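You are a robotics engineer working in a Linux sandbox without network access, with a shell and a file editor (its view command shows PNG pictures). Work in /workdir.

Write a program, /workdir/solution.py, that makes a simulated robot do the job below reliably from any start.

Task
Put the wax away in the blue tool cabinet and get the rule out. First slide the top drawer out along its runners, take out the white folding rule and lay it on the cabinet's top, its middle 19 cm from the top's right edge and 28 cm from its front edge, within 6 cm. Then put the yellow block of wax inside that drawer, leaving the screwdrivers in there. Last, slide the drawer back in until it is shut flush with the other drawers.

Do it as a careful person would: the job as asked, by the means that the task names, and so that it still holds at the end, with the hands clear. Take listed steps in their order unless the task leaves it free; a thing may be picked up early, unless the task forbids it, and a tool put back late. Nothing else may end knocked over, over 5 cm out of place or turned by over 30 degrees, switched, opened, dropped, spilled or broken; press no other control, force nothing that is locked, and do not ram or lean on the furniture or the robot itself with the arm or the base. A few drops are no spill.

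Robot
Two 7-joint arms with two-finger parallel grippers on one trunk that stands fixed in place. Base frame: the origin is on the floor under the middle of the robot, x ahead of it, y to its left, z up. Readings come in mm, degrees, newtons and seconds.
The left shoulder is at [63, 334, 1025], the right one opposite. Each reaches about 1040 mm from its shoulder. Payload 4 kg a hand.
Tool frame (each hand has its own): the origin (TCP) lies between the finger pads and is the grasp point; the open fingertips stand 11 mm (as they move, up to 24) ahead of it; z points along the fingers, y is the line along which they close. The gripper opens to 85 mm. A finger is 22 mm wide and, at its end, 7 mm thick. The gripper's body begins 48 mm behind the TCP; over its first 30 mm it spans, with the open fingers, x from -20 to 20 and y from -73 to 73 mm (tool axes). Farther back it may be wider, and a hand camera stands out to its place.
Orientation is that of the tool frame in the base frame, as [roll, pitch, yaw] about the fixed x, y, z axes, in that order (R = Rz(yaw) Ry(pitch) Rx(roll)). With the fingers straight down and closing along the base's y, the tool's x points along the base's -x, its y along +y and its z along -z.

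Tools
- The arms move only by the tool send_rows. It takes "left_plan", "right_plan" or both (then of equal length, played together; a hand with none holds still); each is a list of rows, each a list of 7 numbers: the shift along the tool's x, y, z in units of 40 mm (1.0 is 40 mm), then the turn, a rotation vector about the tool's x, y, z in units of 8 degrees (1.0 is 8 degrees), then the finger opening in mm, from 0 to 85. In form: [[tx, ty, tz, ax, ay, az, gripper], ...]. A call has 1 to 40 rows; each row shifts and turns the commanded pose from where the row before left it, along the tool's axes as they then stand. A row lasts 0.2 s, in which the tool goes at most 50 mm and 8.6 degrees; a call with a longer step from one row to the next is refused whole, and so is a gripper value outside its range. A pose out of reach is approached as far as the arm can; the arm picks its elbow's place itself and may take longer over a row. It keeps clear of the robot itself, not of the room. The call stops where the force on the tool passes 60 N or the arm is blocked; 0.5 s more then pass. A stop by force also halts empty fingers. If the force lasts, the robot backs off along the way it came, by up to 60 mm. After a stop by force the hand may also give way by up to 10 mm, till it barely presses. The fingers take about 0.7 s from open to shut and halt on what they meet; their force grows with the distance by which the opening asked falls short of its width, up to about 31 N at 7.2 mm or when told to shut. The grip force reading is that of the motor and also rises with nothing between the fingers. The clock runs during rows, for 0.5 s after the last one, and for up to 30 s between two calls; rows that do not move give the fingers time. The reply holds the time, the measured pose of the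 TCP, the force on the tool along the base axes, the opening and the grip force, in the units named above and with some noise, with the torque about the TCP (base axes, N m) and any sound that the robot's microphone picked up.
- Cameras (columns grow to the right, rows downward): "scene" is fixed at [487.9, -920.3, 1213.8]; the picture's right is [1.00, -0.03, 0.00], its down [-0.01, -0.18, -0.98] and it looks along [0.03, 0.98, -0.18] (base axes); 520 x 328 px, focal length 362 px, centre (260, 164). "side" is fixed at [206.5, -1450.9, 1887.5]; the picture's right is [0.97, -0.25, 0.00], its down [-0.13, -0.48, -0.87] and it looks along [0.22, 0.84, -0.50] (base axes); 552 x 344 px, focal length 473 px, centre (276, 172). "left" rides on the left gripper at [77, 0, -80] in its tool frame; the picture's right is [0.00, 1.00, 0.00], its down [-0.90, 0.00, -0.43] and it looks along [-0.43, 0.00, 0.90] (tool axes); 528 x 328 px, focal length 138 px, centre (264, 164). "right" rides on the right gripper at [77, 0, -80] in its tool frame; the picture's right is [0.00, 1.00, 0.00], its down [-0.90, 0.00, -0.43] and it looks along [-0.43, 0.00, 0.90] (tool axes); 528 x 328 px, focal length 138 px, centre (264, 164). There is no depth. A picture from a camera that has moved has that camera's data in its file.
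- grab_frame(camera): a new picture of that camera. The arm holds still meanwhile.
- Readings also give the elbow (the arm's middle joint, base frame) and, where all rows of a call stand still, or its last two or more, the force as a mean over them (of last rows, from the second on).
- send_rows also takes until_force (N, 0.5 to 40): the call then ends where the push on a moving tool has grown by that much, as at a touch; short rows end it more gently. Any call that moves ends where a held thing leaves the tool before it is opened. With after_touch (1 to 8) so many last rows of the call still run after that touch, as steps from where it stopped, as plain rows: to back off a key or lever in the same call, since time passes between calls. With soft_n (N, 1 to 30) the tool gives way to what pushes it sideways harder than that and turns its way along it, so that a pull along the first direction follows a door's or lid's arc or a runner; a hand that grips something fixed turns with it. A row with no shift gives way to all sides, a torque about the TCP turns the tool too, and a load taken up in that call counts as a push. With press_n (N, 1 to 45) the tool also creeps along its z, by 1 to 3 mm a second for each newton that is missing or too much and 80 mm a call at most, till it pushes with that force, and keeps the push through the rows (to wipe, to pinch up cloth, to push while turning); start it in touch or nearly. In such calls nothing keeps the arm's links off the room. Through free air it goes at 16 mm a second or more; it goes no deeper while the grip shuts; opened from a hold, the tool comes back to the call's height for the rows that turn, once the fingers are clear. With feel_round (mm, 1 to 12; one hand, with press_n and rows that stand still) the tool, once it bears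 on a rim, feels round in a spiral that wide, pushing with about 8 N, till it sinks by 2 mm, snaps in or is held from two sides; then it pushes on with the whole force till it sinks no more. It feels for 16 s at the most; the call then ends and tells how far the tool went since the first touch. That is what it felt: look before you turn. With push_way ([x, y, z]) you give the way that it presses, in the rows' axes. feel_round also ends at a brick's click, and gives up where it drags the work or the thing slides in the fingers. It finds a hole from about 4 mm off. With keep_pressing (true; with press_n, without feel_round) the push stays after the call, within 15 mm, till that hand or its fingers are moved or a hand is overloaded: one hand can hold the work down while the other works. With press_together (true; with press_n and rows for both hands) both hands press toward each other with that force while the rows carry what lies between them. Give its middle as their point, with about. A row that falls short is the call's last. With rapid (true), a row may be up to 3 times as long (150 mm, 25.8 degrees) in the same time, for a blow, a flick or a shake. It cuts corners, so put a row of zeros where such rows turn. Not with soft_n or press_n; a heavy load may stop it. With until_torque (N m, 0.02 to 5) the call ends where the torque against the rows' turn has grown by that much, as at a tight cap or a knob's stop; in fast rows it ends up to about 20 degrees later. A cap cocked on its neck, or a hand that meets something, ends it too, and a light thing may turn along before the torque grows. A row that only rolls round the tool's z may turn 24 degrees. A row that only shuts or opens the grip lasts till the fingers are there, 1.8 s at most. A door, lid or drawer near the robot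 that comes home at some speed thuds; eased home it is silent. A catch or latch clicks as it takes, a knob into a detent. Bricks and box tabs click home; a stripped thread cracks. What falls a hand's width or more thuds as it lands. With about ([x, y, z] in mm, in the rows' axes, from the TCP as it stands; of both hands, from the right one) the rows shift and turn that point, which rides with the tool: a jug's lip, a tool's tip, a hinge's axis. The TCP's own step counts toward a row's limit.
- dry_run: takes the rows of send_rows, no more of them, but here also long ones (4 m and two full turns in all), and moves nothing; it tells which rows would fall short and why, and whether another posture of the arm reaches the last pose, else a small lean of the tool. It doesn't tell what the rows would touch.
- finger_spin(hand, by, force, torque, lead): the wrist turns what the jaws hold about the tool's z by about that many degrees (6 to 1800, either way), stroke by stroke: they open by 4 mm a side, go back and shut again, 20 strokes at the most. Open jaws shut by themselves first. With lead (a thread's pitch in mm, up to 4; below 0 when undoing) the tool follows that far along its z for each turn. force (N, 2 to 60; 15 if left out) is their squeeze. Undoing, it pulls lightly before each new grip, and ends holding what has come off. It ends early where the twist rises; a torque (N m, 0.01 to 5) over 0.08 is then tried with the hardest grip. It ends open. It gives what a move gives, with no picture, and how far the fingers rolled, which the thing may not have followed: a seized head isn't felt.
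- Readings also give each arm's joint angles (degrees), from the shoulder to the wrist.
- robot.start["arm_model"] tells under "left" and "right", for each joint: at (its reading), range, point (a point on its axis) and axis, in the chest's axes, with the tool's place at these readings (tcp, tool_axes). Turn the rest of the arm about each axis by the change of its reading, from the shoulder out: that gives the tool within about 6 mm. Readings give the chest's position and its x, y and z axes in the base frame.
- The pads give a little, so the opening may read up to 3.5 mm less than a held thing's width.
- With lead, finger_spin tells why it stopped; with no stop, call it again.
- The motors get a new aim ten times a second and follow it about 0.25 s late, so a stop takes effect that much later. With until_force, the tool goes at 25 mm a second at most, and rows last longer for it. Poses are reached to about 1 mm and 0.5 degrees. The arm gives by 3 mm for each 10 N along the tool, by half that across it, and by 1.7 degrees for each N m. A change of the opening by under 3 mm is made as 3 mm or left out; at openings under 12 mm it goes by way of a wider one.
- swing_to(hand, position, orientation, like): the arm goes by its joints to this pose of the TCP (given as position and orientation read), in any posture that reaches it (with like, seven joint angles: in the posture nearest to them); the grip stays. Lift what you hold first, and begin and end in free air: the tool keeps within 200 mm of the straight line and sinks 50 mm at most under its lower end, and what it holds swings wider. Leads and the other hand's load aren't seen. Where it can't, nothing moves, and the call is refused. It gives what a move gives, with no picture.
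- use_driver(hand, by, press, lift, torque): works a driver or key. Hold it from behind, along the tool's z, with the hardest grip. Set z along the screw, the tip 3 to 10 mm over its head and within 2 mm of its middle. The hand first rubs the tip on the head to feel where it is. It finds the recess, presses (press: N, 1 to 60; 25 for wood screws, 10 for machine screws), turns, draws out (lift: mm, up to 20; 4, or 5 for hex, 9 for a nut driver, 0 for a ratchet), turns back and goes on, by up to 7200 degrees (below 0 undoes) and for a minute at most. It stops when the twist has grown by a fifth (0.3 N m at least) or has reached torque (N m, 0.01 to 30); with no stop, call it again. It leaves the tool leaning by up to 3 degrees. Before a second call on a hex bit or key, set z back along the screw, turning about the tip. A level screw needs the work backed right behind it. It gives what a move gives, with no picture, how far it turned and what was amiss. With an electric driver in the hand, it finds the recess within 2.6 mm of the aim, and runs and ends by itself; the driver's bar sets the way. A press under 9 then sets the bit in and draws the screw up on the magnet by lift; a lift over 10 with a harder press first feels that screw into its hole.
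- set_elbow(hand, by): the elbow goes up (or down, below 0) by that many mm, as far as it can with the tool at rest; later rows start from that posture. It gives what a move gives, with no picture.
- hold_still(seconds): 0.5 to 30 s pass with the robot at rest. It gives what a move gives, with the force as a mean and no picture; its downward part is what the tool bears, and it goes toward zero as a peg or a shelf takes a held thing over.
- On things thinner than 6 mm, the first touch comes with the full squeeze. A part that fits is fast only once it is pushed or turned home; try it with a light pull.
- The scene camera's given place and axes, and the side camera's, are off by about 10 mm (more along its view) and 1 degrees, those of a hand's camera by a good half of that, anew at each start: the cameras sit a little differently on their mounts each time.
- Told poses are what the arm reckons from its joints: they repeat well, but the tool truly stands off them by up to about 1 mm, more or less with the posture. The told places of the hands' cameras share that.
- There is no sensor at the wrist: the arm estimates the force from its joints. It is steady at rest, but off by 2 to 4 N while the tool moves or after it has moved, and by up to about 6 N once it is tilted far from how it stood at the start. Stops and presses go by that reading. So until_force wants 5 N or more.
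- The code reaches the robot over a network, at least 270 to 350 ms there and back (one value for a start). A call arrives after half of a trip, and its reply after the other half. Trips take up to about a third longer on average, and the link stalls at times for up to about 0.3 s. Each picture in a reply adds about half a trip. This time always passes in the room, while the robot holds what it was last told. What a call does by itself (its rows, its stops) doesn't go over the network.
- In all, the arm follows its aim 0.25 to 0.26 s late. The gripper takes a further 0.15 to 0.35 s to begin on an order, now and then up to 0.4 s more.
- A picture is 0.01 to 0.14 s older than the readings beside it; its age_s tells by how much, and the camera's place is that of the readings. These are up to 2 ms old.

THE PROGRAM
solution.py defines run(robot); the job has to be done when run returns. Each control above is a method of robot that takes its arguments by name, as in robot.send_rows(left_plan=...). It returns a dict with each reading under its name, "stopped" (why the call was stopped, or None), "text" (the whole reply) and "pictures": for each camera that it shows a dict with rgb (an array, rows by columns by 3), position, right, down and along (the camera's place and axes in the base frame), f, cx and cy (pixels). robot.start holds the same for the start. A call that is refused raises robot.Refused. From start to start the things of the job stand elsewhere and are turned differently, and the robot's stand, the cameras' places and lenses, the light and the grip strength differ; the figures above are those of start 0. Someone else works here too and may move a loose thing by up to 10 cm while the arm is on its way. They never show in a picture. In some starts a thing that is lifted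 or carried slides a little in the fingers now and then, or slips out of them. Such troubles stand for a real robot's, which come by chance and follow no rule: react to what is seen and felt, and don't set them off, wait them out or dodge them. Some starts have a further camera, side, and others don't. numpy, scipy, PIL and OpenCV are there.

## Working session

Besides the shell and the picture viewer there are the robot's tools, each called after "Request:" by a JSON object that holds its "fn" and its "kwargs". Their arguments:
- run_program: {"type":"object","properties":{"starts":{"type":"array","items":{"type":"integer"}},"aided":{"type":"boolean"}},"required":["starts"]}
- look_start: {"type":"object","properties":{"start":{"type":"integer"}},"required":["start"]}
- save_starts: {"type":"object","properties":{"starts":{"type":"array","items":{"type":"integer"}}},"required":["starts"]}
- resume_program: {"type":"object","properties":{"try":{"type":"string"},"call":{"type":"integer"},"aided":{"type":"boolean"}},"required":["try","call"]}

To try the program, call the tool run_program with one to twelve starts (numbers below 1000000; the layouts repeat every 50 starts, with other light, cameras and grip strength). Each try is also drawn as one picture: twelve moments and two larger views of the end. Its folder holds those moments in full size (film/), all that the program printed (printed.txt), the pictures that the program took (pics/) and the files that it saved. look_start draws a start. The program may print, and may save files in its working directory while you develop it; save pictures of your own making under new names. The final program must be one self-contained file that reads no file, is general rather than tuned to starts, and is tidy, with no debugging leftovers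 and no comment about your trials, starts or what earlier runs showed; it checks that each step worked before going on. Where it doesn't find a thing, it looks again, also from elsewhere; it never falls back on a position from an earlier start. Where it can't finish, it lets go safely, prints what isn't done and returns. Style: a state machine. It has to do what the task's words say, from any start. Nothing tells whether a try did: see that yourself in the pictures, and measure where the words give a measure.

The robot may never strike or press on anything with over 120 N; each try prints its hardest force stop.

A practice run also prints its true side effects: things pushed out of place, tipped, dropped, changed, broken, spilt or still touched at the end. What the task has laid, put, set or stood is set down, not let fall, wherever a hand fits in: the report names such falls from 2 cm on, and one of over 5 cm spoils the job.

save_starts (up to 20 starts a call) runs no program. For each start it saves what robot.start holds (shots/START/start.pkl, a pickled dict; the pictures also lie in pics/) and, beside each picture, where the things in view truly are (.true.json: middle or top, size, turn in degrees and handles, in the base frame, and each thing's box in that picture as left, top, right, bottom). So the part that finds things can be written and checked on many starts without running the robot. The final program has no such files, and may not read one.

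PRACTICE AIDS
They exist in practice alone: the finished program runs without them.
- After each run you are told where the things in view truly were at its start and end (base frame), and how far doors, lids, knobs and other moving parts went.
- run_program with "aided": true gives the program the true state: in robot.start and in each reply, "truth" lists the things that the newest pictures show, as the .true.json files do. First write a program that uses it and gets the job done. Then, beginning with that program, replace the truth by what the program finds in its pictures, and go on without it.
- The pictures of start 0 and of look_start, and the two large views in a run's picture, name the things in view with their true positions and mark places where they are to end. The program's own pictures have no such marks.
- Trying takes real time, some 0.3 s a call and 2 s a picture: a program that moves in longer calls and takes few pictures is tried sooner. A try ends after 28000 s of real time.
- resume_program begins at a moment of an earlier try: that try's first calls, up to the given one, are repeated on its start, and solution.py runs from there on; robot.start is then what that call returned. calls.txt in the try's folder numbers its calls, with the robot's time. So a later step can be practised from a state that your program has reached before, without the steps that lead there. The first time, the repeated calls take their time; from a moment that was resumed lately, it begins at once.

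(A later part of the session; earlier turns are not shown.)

```bash
cd /workdir && cat src/50_job.py; cat dev/trace.py; cat build.sh
```

```text
# ---------------------------------------------------------------------------- the job

class State(Enum):
    """Each state is carried out by the Job's method of that name, which returns the next one."""
    SURVEY = auto()
    CRACK_DRAWER = auto()
    DRAW_OUT = auto()
    TAKE_STOCK = auto()
    PICK_UP = auto()
    SET_DOWN = auto()
    SHUT_DRAWER = auto()
    RECOVER = auto()
    WITHDRAW = auto()
    END = auto()


@dataclass
class Load:
    """What is in the hand."""
    kind: Kind
    size: np.ndarray
    grip: Grip


def require(condition, otherwise):
    if not condition:
        raise Setback(otherwise)
    return condition


class Job:
    def __init__(self, robot):
        self.robot = robot
        self.arms = [Arm(robot, hand) for hand in HANDS]
        self.cabinet = None
        self.planners, self.planner = [], None
        self.wanted, self.load = None, None
        self.laid, self.failed_grasps = set(), []
        self.done = {RULE: False, WAX: False, "shut": False}
        self.setbacks = 0

    def run(self):
        state = State.SURVEY
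        while state is not State.END and self.setbacks <= SETBACKS_ALLOWED + 2:
            print("STATE", state.name)  # DEV
            try:
                state = getattr(self, state.name.lower())()
            except (Setback, self.robot.Refused) as setback:
                print(f"{state.name}: {setback}")
                self.setbacks += 1
                state = State.RECOVER if self.setbacks < SETBACKS_ALLOWED else State.WITHDRAW
        complaints = {RULE: "the rule isn't in its place on the top",
                      WAX: "the wax isn't in the drawer", "shut": "the drawer hasn't been shut"}
        undone = [complaints[step] for step, done in self.done.items() if not done]
        print("Not done: " + "; ".join(undone) + "." if undone else "The job is done.")

    # ------------------------------------------------------------------------ states

    def survey(self):
        """Find the cabinet, then measure it and the hands' cameras from above its top."""
        frame = None
        if not self.setbacks:
            frame = spot_cabinet([View(self.robot.start["pictures"][arm.hand], screens=arm.fingers())
                                  for arm in self.arms])
        for arm in self.arms:
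            arm.park()
        if frame is None:
            frame = self.look_around()
        views = {}
        for arm, other_arm in zip(self.arms, self.arms[::-1]):
            other_arm.park()
            y = np.clip(apply(inverse(frame), arm.model.shoulder)[1], -130, 130)
            roll = np.sign(arm.model.to_polar(arm.pose)[5])
            views[arm.hand] = []
            for spot, angle in (((130, y), 135), ((170, 0), 70), ((100, y / 2), 0)):
                arm.travel(arm.model.viewpoint(apply(frame, (*spot, SURVEY_Z)), roll * angle))
                arm.raise_elbow()
                views[arm.hand].append(arm.view(other_arm.model.parked_bulk()))
        frame, mounts = require(measure_cabinet(views, frame), "the cabinet's rim wasn't made out")
        self.cabinet = Cabinet(frame)
        for arm in self.arms:
            arm.mount = mounts[arm.hand]
            for view in views[arm.hand]:
                self.cabinet.observe(view, [WAX])
        self.planners = [Planner(self.cabinet, *pair) for pair in (self.arms, self.arms[::-1])]
        self.planner = self.planners[-1]
        report(self)  # DEV
        return State.CRACK_DRAWER

    def crack_drawer(self):
        """Pinch the rail from the front and pull the drawer out from under the top."""
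        cabinet = self.cabinet
        planner, pose = require(plan_rail_grip(self.planners, cabinet), "the rail is out of reach")
        arm, before = self.use(planner), cabinet.slide(-60) @ pose
        arm.flip_wrist(before)
        arm.travel(shift(z=120) @ before)
        arm.opening = RAIL_OPENING
        arm.move(before, 16)
        arm.settle(before)
        arm.ease([pose])
        arm.grip(0, soft_n=5)
        require(abs(arm.width - RAIL_HEIGHT) < 9, "the fingers have missed the rail")
        self.pull_to(AJAR)
        self.clear_hand()
        return State.DRAW_OUT

    def draw_out(self):
        """Clamp the rail and the panel from above, and draw the drawer out as far as there is room."""
        cabinet = self.cabinet
        widest = cabinet.widest_opening([arm.model.shoulder for arm in self.arms])
        attitudes = [shift((RAIL_FRONT_X + PANEL_BACK_X) / 2, 0, RAIL_Z + 3) @ turn(Z, yaw) @ FINGERS_DOWN
                     for yaw in (90, -90)]
        planner, pose = require(plan_stroke(self.planners, cabinet, attitudes, (cabinet.opening, widest)),
                                "the drawer's front is out of reach")
        arm = self.use(planner)
        self.go([shift(z=140) @ cabinet.slide(-cabinet.opening) @ pose], WIDE_OPEN)
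        cabinet.set_opening(self.see_opening())
        require(cabinet.opening > AJAR / 2, "the drawer hasn't come out")
        clamp = cabinet.slide(-cabinet.opening) @ pose
        arm.run(through(arm.pose, [shift(z=120) @ clamp, shift(z=50) @ clamp], 20))
        arm.ease([clamp])
        arm.grip(0, soft_n=5)
        require(abs(arm.width - (PANEL_BACK_X - RAIL_FRONT_X)) < 10, "the fingers have missed the drawer")
        self.pull_to(widest)
        self.clear_hand()
        self.visit(*next(self.viewpoints(cabinet.tray)))
        return State.TAKE_STOCK

    def take_stock(self):
        """See where the rule and the wax are, and choose the first that isn't in its place."""
        cabinet, seen = self.cabinet, self.look()
        for kind, origin in ((RULE, TRAY_Z), (WAX, MAT_Z)):
            last_z = cabinet.things[kind].floor.z if kind in cabinet.things else origin
            floors = sorted((cabinet.mat, cabinet.tray), key=lambda floor: floor.z != last_z)
            viewpoints = itertools.chain(*zip(*map(self.viewpoints, floors)))
            self.done[kind] = False
            while kind not in seen:
                self.visit(*require(next(viewpoints, None), f"the {kind.name} is nowhere to be seen"))
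                seen.update(self.look())
            if kind not in self.laid or not cabinet.in_place(kind):
                self.wanted = kind
                return State.PICK_UP
            self.done[kind] = True
        return State.SHUT_DRAWER

    def pick_up(self):
        """Go down to the wanted thing, looking twice on the way, then grip it and lift it."""
        cabinet, kind = self.cabinet, self.wanted
        thing = cabinet.things[kind]
        reach = require(plan_taking(self.planners, kind, thing, cabinet.places(kind, thing.size),
                                    self.failed_grasps), f"no hand can get at the {kind.name}")
        print("  PLAN", desc(reach))  # DEV
        arm, grip = self.use(reach.planner), reach.grip
        self.go([reach.way[-1], reach.way[0]], WIDE_OPEN)
        reach = self.aim_again(reach, kind)
        arm.grip(grip.opening)
        arm.ease(reach.way[LAST_STEPS:][::-1])
        reach = self.aim_again(reach, kind)
        self.failed_grasps.append(reach.way[0])
        arm.ease(reach.way[LAST_STEPS::-1])
        self.laid.discard(kind)
        arm.grip(0)
        excess = arm.width - grip.width
        require(-6 < excess < 6 + 25 * abs(arm.pose[2, 1]), f"the fingers have missed the {kind.name}")
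        if excess > 4:
            grip = replace(grip, held=grip.taken)  # It hasn't squared up with the tilted fingers.
        self.load = Load(kind, cabinet.things.pop(kind).size, grip)
        arm.ease(reach.way[1:])
        require(self.holding(), f"the {kind.name} has slipped out")
        self.failed_grasps.pop()
        return State.SET_DOWN

    def set_down(self):
        """Carry the load to its place, lower it till it bears, and let go."""
        cabinet, arm, load = self.cabinet, self.planner.arm, self.load
        arm.raise_elbow()
        plan = self.planner.plan_placing(arm.pose, arm.joints, load.grip, load.kind, load.size,
                                         cabinet.places(load.kind, load.size))
        if not plan:
            self.unload()
            raise Setback(f"the {load.kind.name} can't be brought to its place in this grip")
        reach, path = plan
        print("  PLAN", desc(reach))  # DEV
        place = reach.way[0]
        arm.run(path)
        arm.ease(reach.way[LAST_STEPS:][::-1])
        require(self.holding(), f"the {load.kind.name} has slipped out")
        arm.send(through(arm.pose, reach.way[LAST_STEPS::-1] + [shift(z=-8) @ place], 3.1), until_force=7)
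        require(self.holding(), f"the {load.kind.name} has slipped out")
        require(arm.pose[2, 3] - place[2, 3] < 16, f"the {load.kind.name} bears on something too soon")
        dip = NARROW_MARGIN / 2 * abs(place[2, 1])  # The lower finger of a tilted hand sinks as it opens.
        if dip > 1:
            arm.move(shift(z=dip) @ arm.pose)
        arm.grip(reach.grip.opening)
        floor = cabinet.mat if load.kind is RULE else cabinet.tray
        cabinet.things[load.kind] = Thing(place @ inverse(load.grip.held), load.size, floor, 0.0)
        self.laid.add(load.kind)
        self.load = None
        arm.ease([pose for pose in reach.way if pose[2, 3] > arm.pose[2, 3]])
        arm.grip(WIDE_OPEN)
        return State.TAKE_STOCK

    def shut_drawer(self):
        """Push the rail with the shut fingers till the drawer is home, and see that it is flush."""
        cabinet = self.cabinet
        attitude = shift(RAIL_FRONT_X - FINGER_LINK_WIDTH / 2, 0, RAIL_Z + 8) @ turn(Z, 180) @ FINGERS_DOWN
        planner, home = require(plan_stroke(self.planners, cabinet, [attitude], (cabinet.opening + 20, 0)),
                                "the drawer's front is out of reach")
        arm, before = self.use(planner), cabinet.slide(-cabinet.opening - 20) @ home
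        self.go([shift(z=120) @ before, before, home], 0)
        arm.ease([before])
        stopped = arm.send(line(arm.pose, cabinet.slide(-15) @ home, 10), until_force=22)
        stopped = stopped or arm.send(line(arm.pose, cabinet.slide(15) @ home, 1.5), until_force=16)
        cabinet.set_opening(max(0.0, cabinet.local(home[:3, 3])[0] - cabinet.local(arm.pose[:3, 3])[0]))
        print("  SHUT", cabinet.local(home[:3, 3])[0] - cabinet.local(arm.pose[:3, 3])[0])  # DEV
        arm.move(cabinet.slide(-25) @ arm.pose, 10)
        require(stopped and cabinet.opening < 6, "the drawer hasn't gone home")
        self.clear_hand()
        self.go([arm.model.viewpoint(apply(cabinet.frame, (-60, 0, 1080)), 0)], WIDE_OPEN)
        cabinet.set_opening(max(0.0, self.see_opening()))
        require(cabinet.opening < 8, "the drawer isn't flush")
        self.done["shut"] = True
        return State.WITHDRAW

    def recover(self):
        """Get the hand back into free air, and take the job up where it stands."""
        if self.cabinet is None:
            return State.SURVEY
        self.clear_hand()
        widest = self.cabinet.widest_opening([arm.model.shoulder for arm in self.arms])
        if self.load:
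            return State.SET_DOWN
        if self.done[RULE] and self.done[WAX]:
            return State.WITHDRAW if self.done["shut"] else State.SHUT_DRAWER
        if self.cabinet.opening <= AJAR / 2:
            return State.CRACK_DRAWER
        return State.DRAW_OUT if self.cabinet.opening < widest - 12 else State.TAKE_STOCK

    def withdraw(self):
        """Set down whatever is still held, and take the hands away."""
        if self.planner:
            if self.holding():
                self.unload()
            self.clear_hand()
        for arm in self.arms:
            arm.park()
        return State.END

    # ------------------------------------------------------------------------ moving

    def use(self, planner):
        """Hand the work over to this planner's arm."""
        planner.other_arm.park()
        self.planner = planner
        return planner.arm

    def go(self, waypoints, opening):
        """Take the empty hand to the first waypoint, in a posture fit for the further ones."""
        arm = self.planner.arm
        arm.raise_elbow()
        path = self.planner.route(arm.pose, arm.joints, waypoints, hand_outline(opening))
        if not path:
            arm.park()
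            path = self.planner.route(arm.pose, arm.joints, waypoints, hand_outline(opening))
        arm.opening = opening
        arm.run(require(path, f"the {arm.hand} arm finds no way"))
        arm.settle(waypoints[0])
        arm.raise_elbow()

    def visit(self, planner, pose):
        self.use(planner)
        self.go([pose], WIDE_OPEN)

    def pull_to(self, opening):
        """Pull the gripped drawer along its runners."""
        cabinet, arm = self.cabinet, self.planner.arm
        shut_x, width = cabinet.local(arm.pose[:3, 3])[0] + cabinet.opening, arm.width
        try:
            arm.move(cabinet.slide(cabinet.opening - opening) @ arm.pose, 12, soft_n=8)
        finally:
            cabinet.set_opening(shut_x - cabinet.local(arm.pose[:3, 3])[0])
        require(arm.width > width - 8, "the fingers have slipped off the drawer")

    def holding(self):
        return self.load is not None and self.planner.arm.width > 8

    def unload(self):
        """Lower the load onto whatever is below it, and let go."""
        arm = self.planner.arm
        arm.send(line(arm.pose, shift(z=TRAY_Z - arm.pose[2, 3]) @ arm.pose, 3), until_force=8)
        arm.grip(self.load.grip.opening)
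        self.load = None

    def clear_hand(self):
        """Let go of all but a load, and come up into free air by the roomiest way."""
        arm = self.planner.arm
        if self.load and not self.holding():
            opening, self.load = self.load.grip.opening, None
            arm.grip(opening)
        elif not self.load and arm.opening == 0 and arm.width > 3:
            arm.grip(min(round(arm.width) + 30, WIDE_OPEN))
        outline = self.load.grip.outline(self.load.size) if self.load else hand_outline(arm.opening)
        if apply(arm.pose, outline)[:, 2].min() < HOVER_Z - 10:
            way = self.cabinet.way_up(arm.pose, outline)
            if arm.joints[5] < 0:
                way = [arm.pose, self.cabinet.slide(-45) @ arm.pose,
                       shift(z=130) @ self.cabinet.slide(-35) @ arm.pose]
            arm.ease(way[1:])
        if arm.joints[5] < 0:
            arm.flip_wrist(arm.pose)

    # ------------------------------------------------------------------------ looking

    def look_around(self):
        """Search for the cabinet with the room's camera and both hands' cameras."""
        views = [View(self.robot.grab_frame(camera="scene")["pictures"]["scene"])]
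        for arm in self.arms:
            for bearing in (15, -25):
                arm.travel(arm.model.from_polar([arm.model.side * bearing, 450, 1250, 0, -30, 0]))
                views.append(arm.view([]))
            arm.park()
        frame = spot_cabinet(views)
        require(frame is not None, "the cabinet is nowhere to be seen")
        return frame

    def look(self):
        """The things that the working hand's camera shows now."""
        found = self.cabinet.observe(self.planner.arm.view(self.planner.other_bulk), (RULE, WAX))
        report(self, found)  # DEV
        return found

    def see_opening(self):
        opening = measure_opening(self.planner.arm.view([]), self.cabinet.frame, self.cabinet.opening)
        print("  OPENING", opening, self.cabinet.opening)  # DEV
        require(opening is not None, "the drawer's front isn't to be seen")
        return opening

    def viewpoints(self, floor):
        """Arms and poses for looking over a floor, beginning with the arm at work."""
        cabinet = self.cabinet
        x, z = (170, SURVEY_Z - 30) if floor.z == MAT_Z else (-cabinet.opening / 2 - 30, 1100)
        for planner in sorted(self.planners, key=lambda each: each is not self.planner):
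            for y, roll in ((-70, 0), (-170, 60), (120, -60)):
                yield planner, planner.arm.model.viewpoint(apply(cabinet.frame, (x, y, z)), roll)

    def aim_again(self, reach, kind):
        """Look at the thing once more, and correct the reach for where it is now."""
        size = self.cabinet.things[kind].size
        thing = self.look().get(kind)
        if thing is None:
            self.failed_grasps.append(reach.way[0])
            raise Setback(f"the {kind.name} isn't seen where it was")
        pose = min((thing.pose @ turn(Z, yaw) @ reach.grip.taken for yaw in (0, 180)),
                   key=lambda each: gap(each, reach.way[0])[1])
        distance, angle = gap(pose, reach.way[0])
        require(distance < 15 and angle < 10 and np.array_equal(size, thing.size),
                f"the {kind.name} lies elsewhere now")
        return require(self.planner.reach(0, reach.grip, pose, kind, size),
                       f"there is no room at the {kind.name}")


def run(robot):
    Job(robot).run()
    print(" " * 3000)  # DEV


import pickle, sys
np.set_printoptions(suppress=True, linewidth=200, precision=1)
TRUTH = {}
def trace(arm, reply):
    h = arm.hand
    for t in reply.get('truth', []): TRUTH[t['name']] = t
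    f = sys._getframe(2); names = []
    while f and len(names) < 5:
        names.append(f.f_code.co_name); f = f.f_back
    extra = [l[:200] for l in reply['text'].split('\n') if not l.startswith(('left_', 'right_', 'chest', 'time', 'left joints', 'right joints', 'stops so far'))]
    r = lambda k: ','.join(str(round(x)) for x in reply[h + k])
    print('   ', reply['time_s'], h[0], '<'.join([n for n in names if n not in ('send', 'run')][:2]), r('_position'), 'o', r('_orientation'), 'F', r('_ft_force'), 'w', reply[h + '_width'], 'q', r('_joint angles'), *extra)
SHOTS = [0]
def keep(reply, tag, **more):
    SHOTS[0] += 1
    for t in reply.get('truth', []): TRUTH[t['name']] = t
    f = sys._getframe(1)
    while f and type(f.f_locals.get('self')).__name__ != 'Job': f = f.f_back
    cab = f.f_locals['self'].cabinet if f else None
    if cab: more.update(frame=cab.frame, opening=cab.opening)
    pickle.dump(dict(reply, TRUTH=TRUTH, **more), open(f'shot_{SHOTS[0]:02d}_{tag}.pkl', 'wb'))
def desc(r):
    if r is None: return 'NONE'
    p = r.planner.arm.model.to_polar(r.way[0]); c = r.planner.cabinet
    return f"{r.planner.arm.hand[0]} c{r.cost:.0f}/g{r.grip.cost:.0f} o{r.grip.opening} r{p[1]:.0f} l({p[3]:.0f},{p[4]:.0f}) roll{p[5]:.0f} aside{c.local(r.way[-1][:3,3])[0]-c.local(r.way[0][:3,3])[0]:.0f}"
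def report(job, found=None):
    cab = job.cabinet
    if found is None:
        t = TRUTH.get('tool cabinet top')
        print('  FRAME', apply(cab.frame, (230, 0, 0))[:2], round(heading(cab.frame[:3, 0]), 2), 'true', t and (t['top'], t['yaw'] + 90))
        found = cab.things
    txt = f'  SEEN #{SHOTS[0]}'
    for k, t in found.items():
        txt += f" {k.name} {cab.local(t.middle).round()} yaw {heading(t.pose[:3,0]) % 180:.0f} m{t.match:.2f} {'' if tuple(t.size) == k.sizes[0] else t.size}"
        tt = TRUTH.get('folding rule' if k is RULE else 'beeswax block')
        if tt: txt += f" err {(t.middle - tt['centre']).round()} {(heading(t.pose[:3,0]) - tt['yaw'] + 90) % 180 - 90:.0f}"
    print(txt, 'clutter', cab.mat.taken.sum(), cab.tray.taken.sum())
#!/bin/bash
cd /workdir
if [ "$1" = final ]; then cat src/*.py | grep -v '# DEV$' > solution.py; else cat src/*.py dev/trace.py > solution.py; fi
python -c "import ast;ast.parse(open('solution.py').read())" && wc -l solution.py
```

```bash
cd /workdir && cat src/30_vision.py src/35_things.py
```

```text
# ---------------------------------------------------------------------------- seeing

def level_grid(xs, ys, z):
    """Points at one height; the first index runs along x, the second along y."""
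    return np.stack(np.meshgrid(xs, ys, [z], indexing="ij"), axis=-1)[:, :, 0]


def mount_pose(error):
    """A camera's true pose seen from its told one, from three shifts and three turns."""
    return shift(*error[:3]) @ turn(error[3:], 1)


class View:
    """A picture with its camera, and with what may stand in its way."""

    def __init__(self, picture, mount=np.eye(4), screens=()):
        rgb = picture["rgb"].astype(np.float32)
        lit = rgb[(rgb.min(axis=2) > 20) & (rgb.max(axis=2) < 245)]
        if len(lit):
            rgb = rgb / np.median(lit / lit[:, 1:2], axis=0)
        self.red, self.green, self.blue = np.ascontiguousarray(np.moveaxis(rgb, 2, 0))
        self.blueness = (self.blue - self.red) / (self.blue + self.red + 20)
        self.told = shift(*picture["position"])
        self.told[:3, :3] = np.column_stack([picture[key] for key in ("right", "down", "along")])
        self.mount, self.screens = mount, list(screens)
        self.focal = picture["f"]
        self.centre = np.array([picture["cx"], picture["cy"]]) - 0.5

    @property
    def eye(self):
        return (self.told @ self.mount)[:3, 3]

    def project(self, points):
        local = apply(inverse(self.told @ self.mount), points)
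        return self.centre + self.focal * local[..., :2] / np.maximum(local[..., 2:], 1e-3)

    def on_level(self, pixels, z):
        """Where the pixels' rays come down to a height."""
        flat = (np.asarray(pixels, float) - self.centre) / self.focal
        rays = np.insert(flat, 2, 1.0, axis=-1) @ (self.told @ self.mount)[:3, :3].T
        return self.eye + rays * (z - self.eye[2]) / np.minimum(rays[..., 2:], -1e-3)

    def sees(self, points):
        pixels = self.project(points)
        seen = np.all((pixels > 1) & (pixels < np.array(self.red.shape[::-1]) - 2), axis=-1)
        for screen in self.screens:
            seen &= ~screen.hides(self.eye, points)
        return seen

    def sample(self, image, points):
        pixels = self.project(points)
        return ndimage.map_coordinates(np.asarray(image, np.float32),
                                       [pixels[..., 1], pixels[..., 0]], order=1)


def spot_cabinet(views):
    """The cabinet's rough frame, where a blue rim of its size runs round a dark mat; or None."""
    cell = 10.0
    grid = level_grid(np.arange(-300, 1700, cell), np.arange(-1400, 1400, cell), RIM_Z)
    rim_votes, mat_votes, voters = np.zeros((3, *grid.shape[:2]), np.float32)
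    for view in views:
        seen = view.sees(grid)
        blue = view.sample(ndimage.maximum_filter(view.blueness, 3), grid) > 0.24
        dark = view.sample(view.green, grid) < np.percentile(view.green, 55)
        rim_votes += seen * np.where(ndimage.binary_dilation(blue), 1.0, -0.5)
        mat_votes += seen * np.where(dark & ~blue, 1.0, -1.0)
        voters += seen
    offsets = level_grid(*[np.arange(-42, 43) * cell] * 2, 0)
    best = (0.5, None)
    for yaw in np.arange(-90, 90, 2.0):
        inset = np.min((TOP_DEPTH / 2, TOP_WIDTH / 2)
                       - np.abs(apply(turn(Z, -yaw), offsets)[..., :2]), axis=-1)
        score = sum(cv2.filter2D(votes / np.maximum(voters, 1), -1, np.float32(part / part.sum()),
                                 borderType=cv2.BORDER_CONSTANT)
                    for votes, part in ((rim_votes, (inset > 0) & (inset <= RIM_WIDTH)),
                                        (mat_votes, (inset > 20) & (inset < 90))))
        if score.max() > best[0]:
            middle = grid.reshape(-1, 3)[score.argmax()]
            facing = yaw if middle @ turn(Z, yaw)[:3, 0] > 0 else yaw + 180
            best = (score.max(), shift(*middle[:2]) @ turn(Z, facing) @ shift(-TOP_DEPTH / 2))
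    print("  spot score", best[0])  # DEV
    return best[1]


def trace_rim(view, frame, reach):
    """Pixels on the middle of the blue rim, and for each the side of the top that it is on."""
    halves = (np.array([TOP_DEPTH, TOP_WIDTH, 0]) - RIM_WIDTH) / 2
    middle = np.array([TOP_DEPTH / 2, 0, RIM_SEEN_Z])
    eye = apply(inverse(frame), view.eye) - middle
    across = np.arange(-reach, reach + 0.5)
    pixels, sides = [np.empty((0, 2))], [np.empty((0, 3))]
    for outward in (X, -X, Y, -Y):
        along = np.cross(Z, outward)
        half_across, half_along = abs(halves @ outward), abs(halves @ along)
        if eye @ outward > half_across:
            continue  # From outside the rim merges with the blue wall below it.
        stations = (middle + half_across * outward
                    + np.arange(reach - half_along, half_along - reach, 10)[:, None] * along)
        points = apply(frame, stations[:, None] + across[:, None] * outward)
        profile = view.sample(view.blueness, points)
        peak = profile.max(axis=1, keepdims=True)
        band = np.clip(profile - 0.35 * peak, 0, 0.3 * np.abs(peak))
        good = (view.sees(points).all(axis=1) & (peak[:, 0] > 0.2)
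                & (band[:, [0, -1]].max(axis=1) <= 0))
        found = (band[good] @ across) / band[good].sum(axis=1)
        pixels.append(view.project(apply(frame, stations[good] + found[:, None] * outward)))
        sides.append(np.tile(outward, (good.sum(), 1)))
    return np.vstack(pixels), np.vstack(sides)


def measure_cabinet(views, frame):
    """Fit the cabinet's frame and the mounts of the hands' cameras to the rim in their views.

    Returns the frame and each hand's mount, or None if the rim doesn't bear them out.
    """
    halves = (np.array([TOP_DEPTH, TOP_WIDTH, 0]) - RIM_WIDTH) / 2
    every_view = [view for hand in views for view in views[hand]]
    spread = np.r_[1e3, 1e3, 1e2, np.tile((5, 5, 10, 0.6, 0.6, 0.6), len(views))]

    def adopt(guess):
        mounts = {hand: mount_pose(error) for hand, error in zip(views, guess[3:].reshape(-1, 6))}
        for hand in views:
            for view in views[hand]:
                view.mount = mounts[hand]
        return frame @ shift(*guess[:2]) @ turn(Z, guess[2]), mounts

    def misses(guess, traces):
        to_middle = inverse(adopt(guess)[0] @ shift(TOP_DEPTH / 2))
        return np.concatenate([
            np.sum(apply(to_middle, view.on_level(pixels, RIM_SEEN_Z)) * sides, axis=1)
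            - np.abs(sides @ halves) for view, (pixels, sides) in zip(every_view, traces)])

    guess = np.zeros(len(spread))
    for reach in (45, 28, 22):
        traces = [trace_rim(view, adopt(guess)[0], reach) for view in every_view]
        sides = np.vstack([sides for _, sides in traces])
        if min(np.sum(sides @ outward > 0.5) for outward in (X, -X, Y, -Y)) < 8:
            return None
        guess = optimize.least_squares(lambda g: np.r_[misses(g, traces) / 1.5, g / spread],
                                       guess, loss="soft_l1", x_scale=spread.clip(0, 5)).x
    print("  rim fit", guess, len(sides), np.median(np.abs(misses(guess, traces))))  # DEV
    return adopt(guess) if np.median(np.abs(misses(guess, traces))) < 2.0 else None


def measure_opening(view, frame, expected):
    """How far the drawer stands out, from the edge between its rail and its panel; or None."""
    xs = np.arange(-400.0, 60.0)
    eye = apply(inverse(frame), view.eye)
    ys = np.clip(eye[1], -150, 150) + np.arange(-120, 121, 8)
    grid = apply(frame, level_grid(xs, ys, PANEL_TOP_Z))
    seen = view.sees(grid)
    blue = np.clip(view.sample(view.blueness, grid) / 0.25, 0, 1)
    profile = np.where(seen.sum(axis=1) > 4, (blue * seen).sum(axis=1) / (seen.sum(axis=1) + 1e-9), 0.5)
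    edges = np.arange(24, len(xs) - 12)
    rise = np.array([profile[k:k + 12].mean() - profile[k - 24:k].mean() for k in edges])
    openings = PANEL_FRONT_X - xs[edges]
    best = np.argmax(rise - np.abs(openings - expected) / 200 - 5 * (rise < 0.6))
    return openings[best] if rise[best] >= 0.6 else None


def whiteness(view):
    return np.minimum(view.red, view.blue)


def yellowness(view):
    return np.maximum(np.minimum(view.red, 1.25 * view.green) - 1.1 * view.blue
                      - 2 * np.maximum(view.red - 1.5 * view.green, 0), 0)


@dataclass(frozen=True)
class Kind:
    """A kind of thing: what makes it stand out, and its length, width and height as it may lie."""
    name: str
    colour: object
    sizes: tuple
    shaded_sides: bool


RULE = Kind("rule", whiteness, ((235, 17, 34), (235, 34, 17)), shaded_sides=True)
WAX = Kind("wax", yellowness, ((60, 32, 22), (60, 22, 32), (32, 22, 60)), shaded_sides=False)


class Floor:
    """A level place that things lie on, with a map of the clutter on it."""
    CELL, BORDER = 5.0, 30

    def __init__(self, frame, xs, width, z, clutter_height):
        self.area = Box.spanning(xs, (-width / 2, width / 2), (0, 2 * z), frame)
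        self.z, self.clutter_top = z, z + clutter_height
        corner = frame @ shift(xs[0] + 12, 12 - width / 2)
        self.cells = apply(corner, level_grid(
            *[np.arange(0, side - 24, self.CELL) for side in self.area.size[:2]], z))
        self.to_corner = inverse(corner)
        self.taken = np.zeros(self.cells.shape[:2], bool)
        self.slant = np.full(self.taken.shape, np.inf)
        self.free_radius = None

    def stands_out(self, view):
        """Which cells show something else than the bare floor."""
        raise NotImplementedError

    def update(self, view, things):
        """Take over what the view shows well enough; the given things are no clutter."""
        slant = np.linalg.norm((self.cells - view.eye)[..., :2], axis=-1) / (view.eye[2] - self.z)
        seen, taken = view.sees(self.cells), self.stands_out(view)
        for thing in things:
            seen &= ~Box(thing.pose, thing.size + 30).hides(view.eye, self.cells)
            self.taken &= thing.distance(self.cells) > 20
        better = seen & (slant < np.maximum(self.slant, 0.7))
        self.slant[better] = slant[better]
        self.taken = np.where(better, taken, self.taken & (taken | ~seen | (slant > 1.2)))
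        filled = ndimage.binary_fill_holes(
            ndimage.binary_closing(np.pad(self.taken, self.BORDER), np.ones((15, 15))))
        self.free_radius = None
        if filled.any():
            self.free_radius = self.CELL * (ndimage.distance_transform_edt(~filled)
                                            - ndimage.distance_transform_edt(filled) - 1)

    def distance(self, points):
        """Signed distance of each point from the clutter."""
        if self.free_radius is None:
            return np.full(len(points), np.inf)
        cells = apply(self.to_corner, points)[:, :2] / self.CELL + self.BORDER
        return np.maximum(points[:, 2] - self.clutter_top,
                          ndimage.map_coordinates(self.free_radius, cells.T, order=1, mode="nearest"))


class Mat(Floor):
    def __init__(self, frame):
        super().__init__(frame, (RIM_WIDTH, TOP_DEPTH - RIM_WIDTH), TOP_WIDTH - 2 * RIM_WIDTH,
                         MAT_Z, clutter_height=80)

    def stands_out(self, view):
        shade, blueness = view.sample(view.green, self.cells), view.sample(view.blueness, self.cells)
        seen = view.sees(self.cells)
        ground = ndimage.grey_opening(ndimage.uniform_filter(np.where(seen, shade, 255), 3), 25)
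        ground = np.minimum(ground, 1.5 * np.median(shade[seen])) if seen.any() else ground
        odd = (shade > 1.7 * ground + 12) | (np.abs(blueness) > 0.2)
        return ndimage.binary_opening(odd & seen, np.ones((2, 2)))


class Tray(Floor):
    def __init__(self, frame, opening):
        super().__init__(frame, (TRAY_FRONT_X - opening, TRAY_BACK_X - opening), TRAY_WIDTH,
                         TRAY_Z, clutter_height=36)

    def stands_out(self, view):
        """The tools' handles are as dark as the tray, so their coloured parts stand for them."""
        warm = (view.sample(view.blueness, self.cells) < -0.16) & view.sees(self.cells)
        return ndimage.binary_dilation(ndimage.binary_opening(warm, np.ones((2, 2))))


@dataclass
class Thing(Box):
    """A thing as it was seen: x runs along its length and z up."""
    floor: Floor
    match: float


def silhouette(view, box):
    """The part of the picture in which the box would show, and how much of the box that is."""
    mask = np.zeros(view.red.shape, np.uint8)
    hull = cv2.convexHull(np.float32(view.project(box.corners()).clip(-3e3, 3e3)))
    cv2.fillConvexPoly(mask, np.int32(hull * 16), 1, shift=4)
    mask[rows, columns] = view.sees(view.on_level(np.c_[columns, rows], box.middle[2]))
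    return mask > 0, mask.sum() / max(cv2.contourArea(hull), 1.0)


def fit_thing(view, blob, size, floor, lit):
    """Lay a box of this size on the floor so that its top, down by lit, fits the blob's outline."""
    z = floor.z + size[2] - lit / 2
    pixels = np.argwhere(blob)[:, ::-1]
    spots = view.on_level(pixels, z)[:, :2]
    (x, y), sides, yaw = cv2.minAreaRect(np.float32(spots))
    angles = np.radians(cv2.minAreaRect(np.float32(pixels))[2] + np.add.outer(
        (0, 90, 180, 270), (-30, -15, -5, 0, 5, 15, 30, 45)).ravel())
    ways = np.array([np.cos(angles), np.sin(angles)])
    extent = (pixels @ ways).max(axis=0) + 0.3
    beyond = pixels[(pixels @ ways).argmax(axis=0), None] + 3 * np.array([X, -X, Y, -Y])[:, :2]
    in_the_open = view.sees(view.on_level(beyond, z)).all(axis=1)

    def placed(guess):
        return Box(shift(*guess[:2], z) @ turn(Z, guess[2]), np.array([*size[:2], lit]))

    def misses(guess):
        over = (view.project(placed(guess).corners()) @ ways).max(axis=0) - extent
        return np.where(in_the_open | (over < 0), over, 0.01 * over)

    yaw += 90 * (sides[1] > sides[0])
    fits = [optimize.least_squares(misses, (x, y, first), loss="soft_l1", max_nfev=30)
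            for first in ([yaw] if max(sides) > 2 * min(sides) else [yaw, yaw + 60, yaw + 120])]
    box = placed(min(fits, key=lambda fit: fit.cost).x)
    mask, share = silhouette(view, box)
    fringe = np.ones((3, 3), np.uint8)
    astray = ((blob > cv2.dilate(np.uint8(mask), fringe)).sum()
              + (mask > cv2.dilate(np.uint8(blob), fringe)).sum())
    match = 1 - (1.5 * astray + 0.5 * (mask ^ blob).sum()) / (mask | blob).sum()
    return Thing(box.pose @ shift(z=(lit - size[2]) / 2), np.array(size), floor,
                 match - max(0.0, 0.7 - share))


def blobs(view, colour, floor):
    """Patches of that colour that stand out on the floor, each with its width and length there."""
    pixels = np.moveaxis(np.indices(colour.shape)[::-1], 0, -1)
    spots = view.on_level(pixels, floor.z + 20)
    beyond = floor.area.distance(spots)
    near = beyond < 90
    near[near] = view.sees(spots[near])
    shades = np.sort(colour[near & (beyond < 0)])
    if len(shades) < 200:
        return
    peak = shades[-30]
    glare = cv2.blur(cv2.morphologyEx(colour, cv2.MORPH_OPEN, np.ones((35, 35), np.uint8)), (9, 9))
    grounds = [(np.median(shades), level) for level in (0.2, 0.35, 0.55, 0.8)] + [(glare, 0.35)]
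    for ground, level in grounds:
        mask = np.uint8(near & (colour > ground + np.maximum(level * (peak - ground), 15)))
        count, labels, stats, _ = cv2.connectedComponentsWithStats(
            cv2.morphologyEx(mask, cv2.MORPH_CLOSE, np.ones((3, 3), np.uint8)))
        for label in range(1, count):
            if stats[label, cv2.CC_STAT_AREA] >= 30 and beyond[labels == label].max() < 75:
                blob = ndimage.binary_fill_holes(labels == label)
                yield blob, *sorted(cv2.minAreaRect(np.float32(spots[blob][:, :2]))[1])


def find_thing(view, kind, floors):
    """The thing of that kind that the view shows on one of the floors, or None."""
    colour = cv2.GaussianBlur(kind.colour(view), (0, 0), 0.6)
    found = []
    for floor in floors:
        for (blob, width, length), size in itertools.product(blobs(view, colour, floor), kind.sizes):
            if 0.45 * size[0] < length < size[0] + 90 and width < size[1] + 70:
                for lit in (size[2], 2) if kind.shaded_sides else (size[2],):
                    found.append(fit_thing(view, blob, size, floor, lit))
                    found[-1].match -= 0.1 * kind.sizes.index(size)
    found = [thing for thing in found
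             if thing.match > 0.65 and thing.floor.area.distance(thing.middle) < 0]
    return max(found, key=lambda thing: thing.match, default=None)
```

```bash
cd /workdir && ls runs | tail -8; head -c 9000 runs/012_start54/printed.txt; cat dev/s.py
```

```text
011_start27
011_start4
011_start5
011_start6
011_start7
012_start104
012_start4
012_start54
    0.0 l __init__<__init__ 375,-27,1224 o -180,0,180 F 0,0,0 w 85.3 q 51,27,5,38,-3,115,133
    0.0 r __init__<__init__ 364,-553,1138 o 180,0,-180 F 0,0,0 w 85.3 q -18,8,23,81,-3,91,-140
STATE SURVEY
  spot score 0.91745347
    4.8 l park<survey 328,485,1150 o -180,0,-60 F -1,-1,0 w 85.3 q 8,-2,37,89,1,93,89
    7.5 r park<survey 328,-485,1150 o -180,0,-120 F 1,0,-1 w 85.3 q -14,-1,16,89,0,92,-90
    13.9 l travel<survey 569,-235,1166 o -154,24,-177 F -2,-1,-1 w 85.3 q 50,42,5,33,-4,71,136
    14.9 l move<settle 568,-235,1170 o -153,24,-178 F -2,-2,0 w 85.3 q 49,41,5,33,-4,70,137
    18.2 l travel<survey 512,-281,1170 o -147,-12,-127 F -2,-1,1 w 85.3 q 58,42,15,33,-13,71,74
    21.7 l travel<survey 538,-261,1170 o -180,-35,-51 F -3,-1,-1 w 85.3 q 58,42,24,34,-20,71,7
    28.8 l park<survey 327,485,1150 o 180,0,-60 F -1,-1,0 w 85.3 q 9,-2,38,89,1,93,89
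    31.1 r travel<survey 437,-404,1170 o 180,0,-146 F -1,2,-2 w 85.3 q -4,10,10,73,-2,98,-133
    34.7 r travel<survey 561,-345,1170 o -175,-2,-72 F 0,1,1 w 85.3 q -3,23,-2,54,1,97,-71
    38.7 r travel<survey 465,-337,1169 o -180,0,-1 F 0,-1,0 w 85.3 q -11,14,-14,69,3,98,-3
  rim fit [ 18.3 -12.1   3.2  -1.6   3.4 -12.9   0.1  -0.5  -0.4  -0.1   0.2  -4.2  -0.2   0.3   0.4] 622 0.6623150994728348
  FRAME [ 612.4 -402.9] -44.84 true ([614.0, -402.0, 960.0], -45.0)
  SEEN #6 wax [ 84. -18. 971.] yaw 123 m0.98  err [-1.  0.  0.] -1 clutter 412 0
STATE CRACK_DRAWER
    49.6 r park<use 328,-486,1151 o 180,0,-120 F 0,1,-1 w 85.3 q -24,-1,7,88,0,93,-90
    55.6 l travel<flip_wrist 182,-202,1120 o -127,-6,-163 F -2,-1,0 w 85.3 q 59,3,-19,114,6,11,78
    56.6 l move<settle 180,-200,1119 o -127,-6,-163 F -2,-2,0 w 85.3 q 57,3,-20,114,2,10,81
    59.6 l swing<flip_wrist 186,-226,1100 o -110,-7,-165 F -2,0,0 w 85.3 q 76,10,-1,129,1,-28,82
    61.2 l travel<crack_drawer 210,-338,1040 o -99,-5,-165 F -2,-2,0 w 85.3 q 79,35,0,119,-4,-54,86 left hand out of reach, approached as far as the arm can: row 4 (row 4: the arm would meet the other arm; short by 6.0 mm and 0.0 degrees)
CRACK_DRAWER: the left arm fell short
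STATE RECOVER
    69.0 l ease<clear_hand 184,-313,1171 o -99,-5,-164 F -2,0,1 w 85.3 q 84,16,2,116,-13,-33,94
    70.6 l travel<flip_wrist 168,-230,1099 o -110,-8,-166 F -2,-1,0 w 85.3 q 76,10,-3,129,-1,-28,82
    73.5 l swing<flip_wrist 163,-206,1120 o -127,-7,-164 F -2,0,0 w 85.3 q 77,2,-2,114,0,10,81
STATE CRACK_DRAWER
    75.5 l travel<flip_wrist 180,-201,1120 o -127,-6,-163 F -1,-1,1 w 85.3 q 74,2,-3,114,-3,11,86
    78.5 l swing<flip_wrist 185,-226,1099 o -110,-7,-165 F -3,-2,0 w 85.3 q 75,10,-2,129,0,-29,83
    80.1 l travel<crack_drawer 210,-339,1039 o -99,-5,-164 F -2,0,0 w 85.3 q 79,35,0,119,-5,-55,87 left hand out of reach, approached as far as the arm can: row 4 (row 4: the arm would meet the other arm; short by 4.0 mm and 0.0 degrees)
CRACK_DRAWER: the left arm fell short
STATE RECOVER
    87.9 l ease<clear_hand 186,-314,1169 o -99,-5,-164 F -2,0,0 w 85.3 q 83,16,1,116,-12,-34,94
    89.4 l travel<flip_wrist 169,-230,1100 o -110,-8,-166 F -2,-1,1 w 85.3 q 75,10,-4,128,-1,-28,82
    92.4 l swing<flip_wrist 165,-205,1121 o -128,-7,-164 F -2,-1,-1 w 85.3 q 72,2,-7,114,-1,11,82
STATE CRACK_DRAWER
    94.3 l travel<flip_wrist 179,-201,1119 o -127,-6,-163 F -2,-2,-2 w 85.3 q 72,2,-5,114,3,10,80
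    95.3 l move<settle 180,-202,1121 o -127,-5,-163 F -2,-1,0 w 85.3 q 71,2,-6,114,1,11,82
    98.3 l swing<flip_wrist 185,-226,1100 o -110,-7,-165 F -2,0,0 w 85.3 q 75,9,-3,128,-1,-28,84
    99.9 l travel<crack_drawer 210,-339,1040 o -99,-5,-165 F -2,-1,0 w 85.3 q 79,35,1,119,-4,-55,86 left hand out of reach, approached as far as the arm can: row 4 (row 4: the arm would meet the other arm; short by 6.0 mm and 0.0 degrees)
CRACK_DRAWER: the left arm fell short
STATE RECOVER
    107.7 l ease<clear_hand 184,-314,1170 o -99,-5,-165 F -2,-1,1 w 85.3 q 83,16,2,116,-12,-34,93
    109.1 l travel<flip_wrist 168,-229,1100 o -110,-8,-166 F -1,-1,0 w 85.3 q 76,10,-3,129,-1,-29,83
    112.0 l swing<flip_wrist 163,-205,1120 o -127,-7,-164 F -2,-2,-1 w 85.3 q 79,2,0,114,0,10,81
STATE CRACK_DRAWER
    113.9 l travel<flip_wrist 180,-202,1120 o -127,-6,-163 F -3,-1,-1 w 85.3 q 76,2,-1,114,-3,11,87
    116.8 l swing<flip_wrist 185,-226,1100 o -110,-6,-165 F -2,-1,0 w 85.3 q 74,10,-4,128,-1,-28,84
    118.5 l travel<crack_drawer 210,-340,1040 o -99,-5,-164 F -2,0,0 w 85.3 q 80,35,1,119,-4,-54,86 left hand out of reach, approached as far as the arm can: row 4 (row 4: the arm would meet the other arm; short by 4.0 mm and 0.0 degrees)
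CRACK_DRAWER: the left arm fell short
STATE RECOVER
    126.2 l ease<clear_hand 185,-313,1171 o -99,-5,-164 F -2,-1,1 w 85.3 q 83,16,2,116,-12,-33,93
    127.6 l travel<flip_wrist 170,-230,1099 o -110,-8,-166 F -3,0,-1 w 85.3 q 76,10,-3,129,0,-29,82
    130.6 l swing<flip_wrist 164,-205,1120 o -127,-8,-164 F -3,-1,0 w 85.3 q 72,2,-7,114,-1,10,82
STATE CRACK_DRAWER
    132.4 l travel<flip_wrist 180,-202,1120 o -127,-6,-163 F -2,0,0 w 85.3 q 72,2,-6,114,2,11,81
    135.4 l swing<flip_wrist 185,-226,1100 o -110,-7,-165 F -2,-1,0 w 85.3 q 76,10,0,129,1,-28,82
    137.0 l travel<crack_drawer 210,-339,1038 o -99,-5,-164 F -2,0,1 w 85.3 q 80,35,1,119,-4,-54,86 left hand out of reach, approached as far as the arm can: row 4 (row 4: the arm would meet the other arm; short by 4.0 mm and 0.0 degrees)
CRACK_DRAWER: the left arm fell short
STATE RECOVER
    144.8 l ease<clear_hand 186,-313,1170 o -99,-5,-164 F -2,0,-1 w 85.3 q 84,16,2,116,-12,-33,93
    146.2 l travel<flip_wrist 170,-229,1098 o -110,-8,-166 F -2,-1,-1 w 85.3 q 77,10,-2,129,0,-29,82
    147.2 l move<settle 170,-230,1101 o -110,-9,-166 F -3,-1,0 w 85.3 q 76,10,-3,128,0,-28,81
    150.1 l swing<flip_wrist 165,-205,1120 o -127,-7,-164 F -2,-1,-1 w 85.3 q 76,2,-3,114,0,10,82
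STATE CRACK_DRAWER
    152.1 l travel<flip_wrist 180,-201,1120 o -128,-6,-163 F -2,0,0 w 85.3 q 74,2,-3,114,-3,11,86
    155.1 l swing<flip_wrist 185,-226,1100 o -110,-7,-165 F -2,-1,1 w 85.3 q 73,10,-4,128,-1,-28,84
    156.7 l travel<crack_drawer 210,-339,1039 o -99,-5,-165 F -3,-1,0 w 85.3 q 79,35,0,119,-4,-55,86 left hand out of reach, approached as far as the arm can: row 4 (row 4: the arm would meet the other arm; short by 4.0 mm and 0.0 degrees)
CRACK_DRAWER: the left arm fell short
STATE RECOVER
    164.5 l ease<clear_hand 184,-313,1170 o -99,-5,-165 F -3,-1,1 w 85.3 q 83,16,1,116,-11,-33,93
    165.9 l travel<flip_wrist 168,-230,1099 o -110,-8,-166 F -2,-1,1 w 85.3 q 76,10,-3,129,-2,-29,83
    168.9 l swing<flip_wrist 163,-205,1120 o -127,-7,-164 F -2,-2,0 w 85.3 q 78,2,-1,114,-2,10,83
STATE CRACK_DRAWER
    170.7 l travel<flip_wrist 180,-202,1120 o -127,-6,-163 F -2,-1,-1 w 85.3 q 77,2,0,114,-2,11,85
    173.7 l swing<flip_wrist 185,-227,1100 o -110,-7,-165 F -3,-2,0 w 85.3 q 76,10,-1,128,0,-28,83
    175.3 l travel<crack_drawer 210,-339,1040 o -99,-5,-165 F -2,-1,0 w 85.3 q 79,35,1,119,-4,-55,86 left hand out of reach, approached as far as the arm can: row 4 (row 4: the arm would meet the other arm; short by 4.0 mm and 0.0 degrees)
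CRACK_DRAWER: the left arm fell short
STATE RECOVER
    183.1 l ease<clear_hand 186,-314,1171 o -99,-5,-165 F -2,-1,1 w 85.3 q 83,16,1,116,-11,-34,93
    184.5 l travel<flip_wrist 169,-228,1098 o -110,-8,-166 F -2,-1,0 w 85.3 q 76,10,-3,129,0,-28,82
    185.5 l move<settle 170,-230,1101 o -110,-8,-166 F -2,-1,0 w 85.3 q 76,9,-3,128,0,-28,82
    188.4 l swing<flip_wrist 165,-205,1120 o -127,-7,-164 F -2,0,-1 w 85.3 q 77,2,-2,114,2,10,80
STATE CRACK_DRAWER
    190.3 l travel<flip_wrist 179,-202,1120 o -127,-6,-163 F -3,0,0 w 85.3 q 74,2,-3,114,-4,11,87
    193.3 l swing<flip_wrist 185,-226,1100 o -110,-7,-165 F -3,-2,0 w 85.3 q 74,9,-3,128,0,-28,83
    195.0 l travel<crack_drawer 211,-339,1040 o -99,-5,-164 F -2,0,0 w 85.3 q 80,35,1,119,-4,-55,86 left hand out of reach, approached as far as the arm can: row 4 (row 4: the arm would meet the other arm; short by 4.0 mm and 0.0 degrees)
CRACK_DRAWER: the left arm fell short
STATE RECOVER
    202.8 l ease<clear_hand 186,-314,1171 o -99,-5,-164 F -3,0,-1 w 85.3 q 83,16,2,116,-11,-34,93
    204.2 l travel<flip_wrist 169,-230,1100 o -110,-8,-166 F -3,-2,0 w 85.3 q 77,10,-2,129,-1,-29,82
    207.2 l swing<flip_wrist 165,-205,1120 o -127,-7,-164 F -2,-1,0 w 85.3 q 80,2,2,114,-1,11,82
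STATE CRACK_DRAWER
    208.9 l travel<flip_wrist 180,-202,1120 o -127,-6,-163 F -3,-2,0 w 85.3 q 79,2,2,114,-2,11,85
    211.9 l swing<flip_wrist 185,-226,1100 o -110,-7,-165 F -2,0,0 w 85.3 q 74,10,-4,129,-1,-28,84
    213.5 l travel<crack_drawer 210,-340,1039 o -99,-5,-165 F -3,-1,0 w 85.3 q 79,35,1,119,-4,-55,86 left hand out of reach, approached as far as the arm can: row 4 (row 4: the arm would meet the other arm; short by 4.0 mm and 0.0 degrees)
CRACK_DRAWER: the left arm fell short
STATE RECOVER
    221.3 l ease<clear_hand 185,-314,1170 o -99,-5,-165 F -2,0,0 w 85.3 q 83,16,2,116,-11,-33,93
    222.8 l travel<flip_wrist 169,-229,1100 o -110,-8,-166 F -3,-2,0 w 85.3 q 76,10,-3,129,0,-29,82
    225.# summary of runs: s.py 010
import sys,glob,re
for d in sorted(glob.glob(f'/workdir/runs/{sys.argv[1]}*'),key=lambda d:(d[:17],int(d.split('start')[1]))):
    print('==',d.split('/')[-1]); out=[]
    for l in open(d+'/printed.txt'):
        l=l.rstrip()
        if not l.strip() or l.startswith(('STATE','  spot','  rim')): continue
        if l.startswith('    '):
            if not re.search('stopped|sound|heard|thud|click',l) or re.search('(set_down|shut_drawer)<<mod.*as was asked',l): continue
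            l=re.sub(r' o \S+| q \S+|; the commanded.*','',l)[:150]
        if l.startswith('  SEEN'):
            if len(sys.argv)<3: continue
        print(re.sub(r'\s+',' ',l).replace('. ',' ').replace('.]',']')[:230])
```

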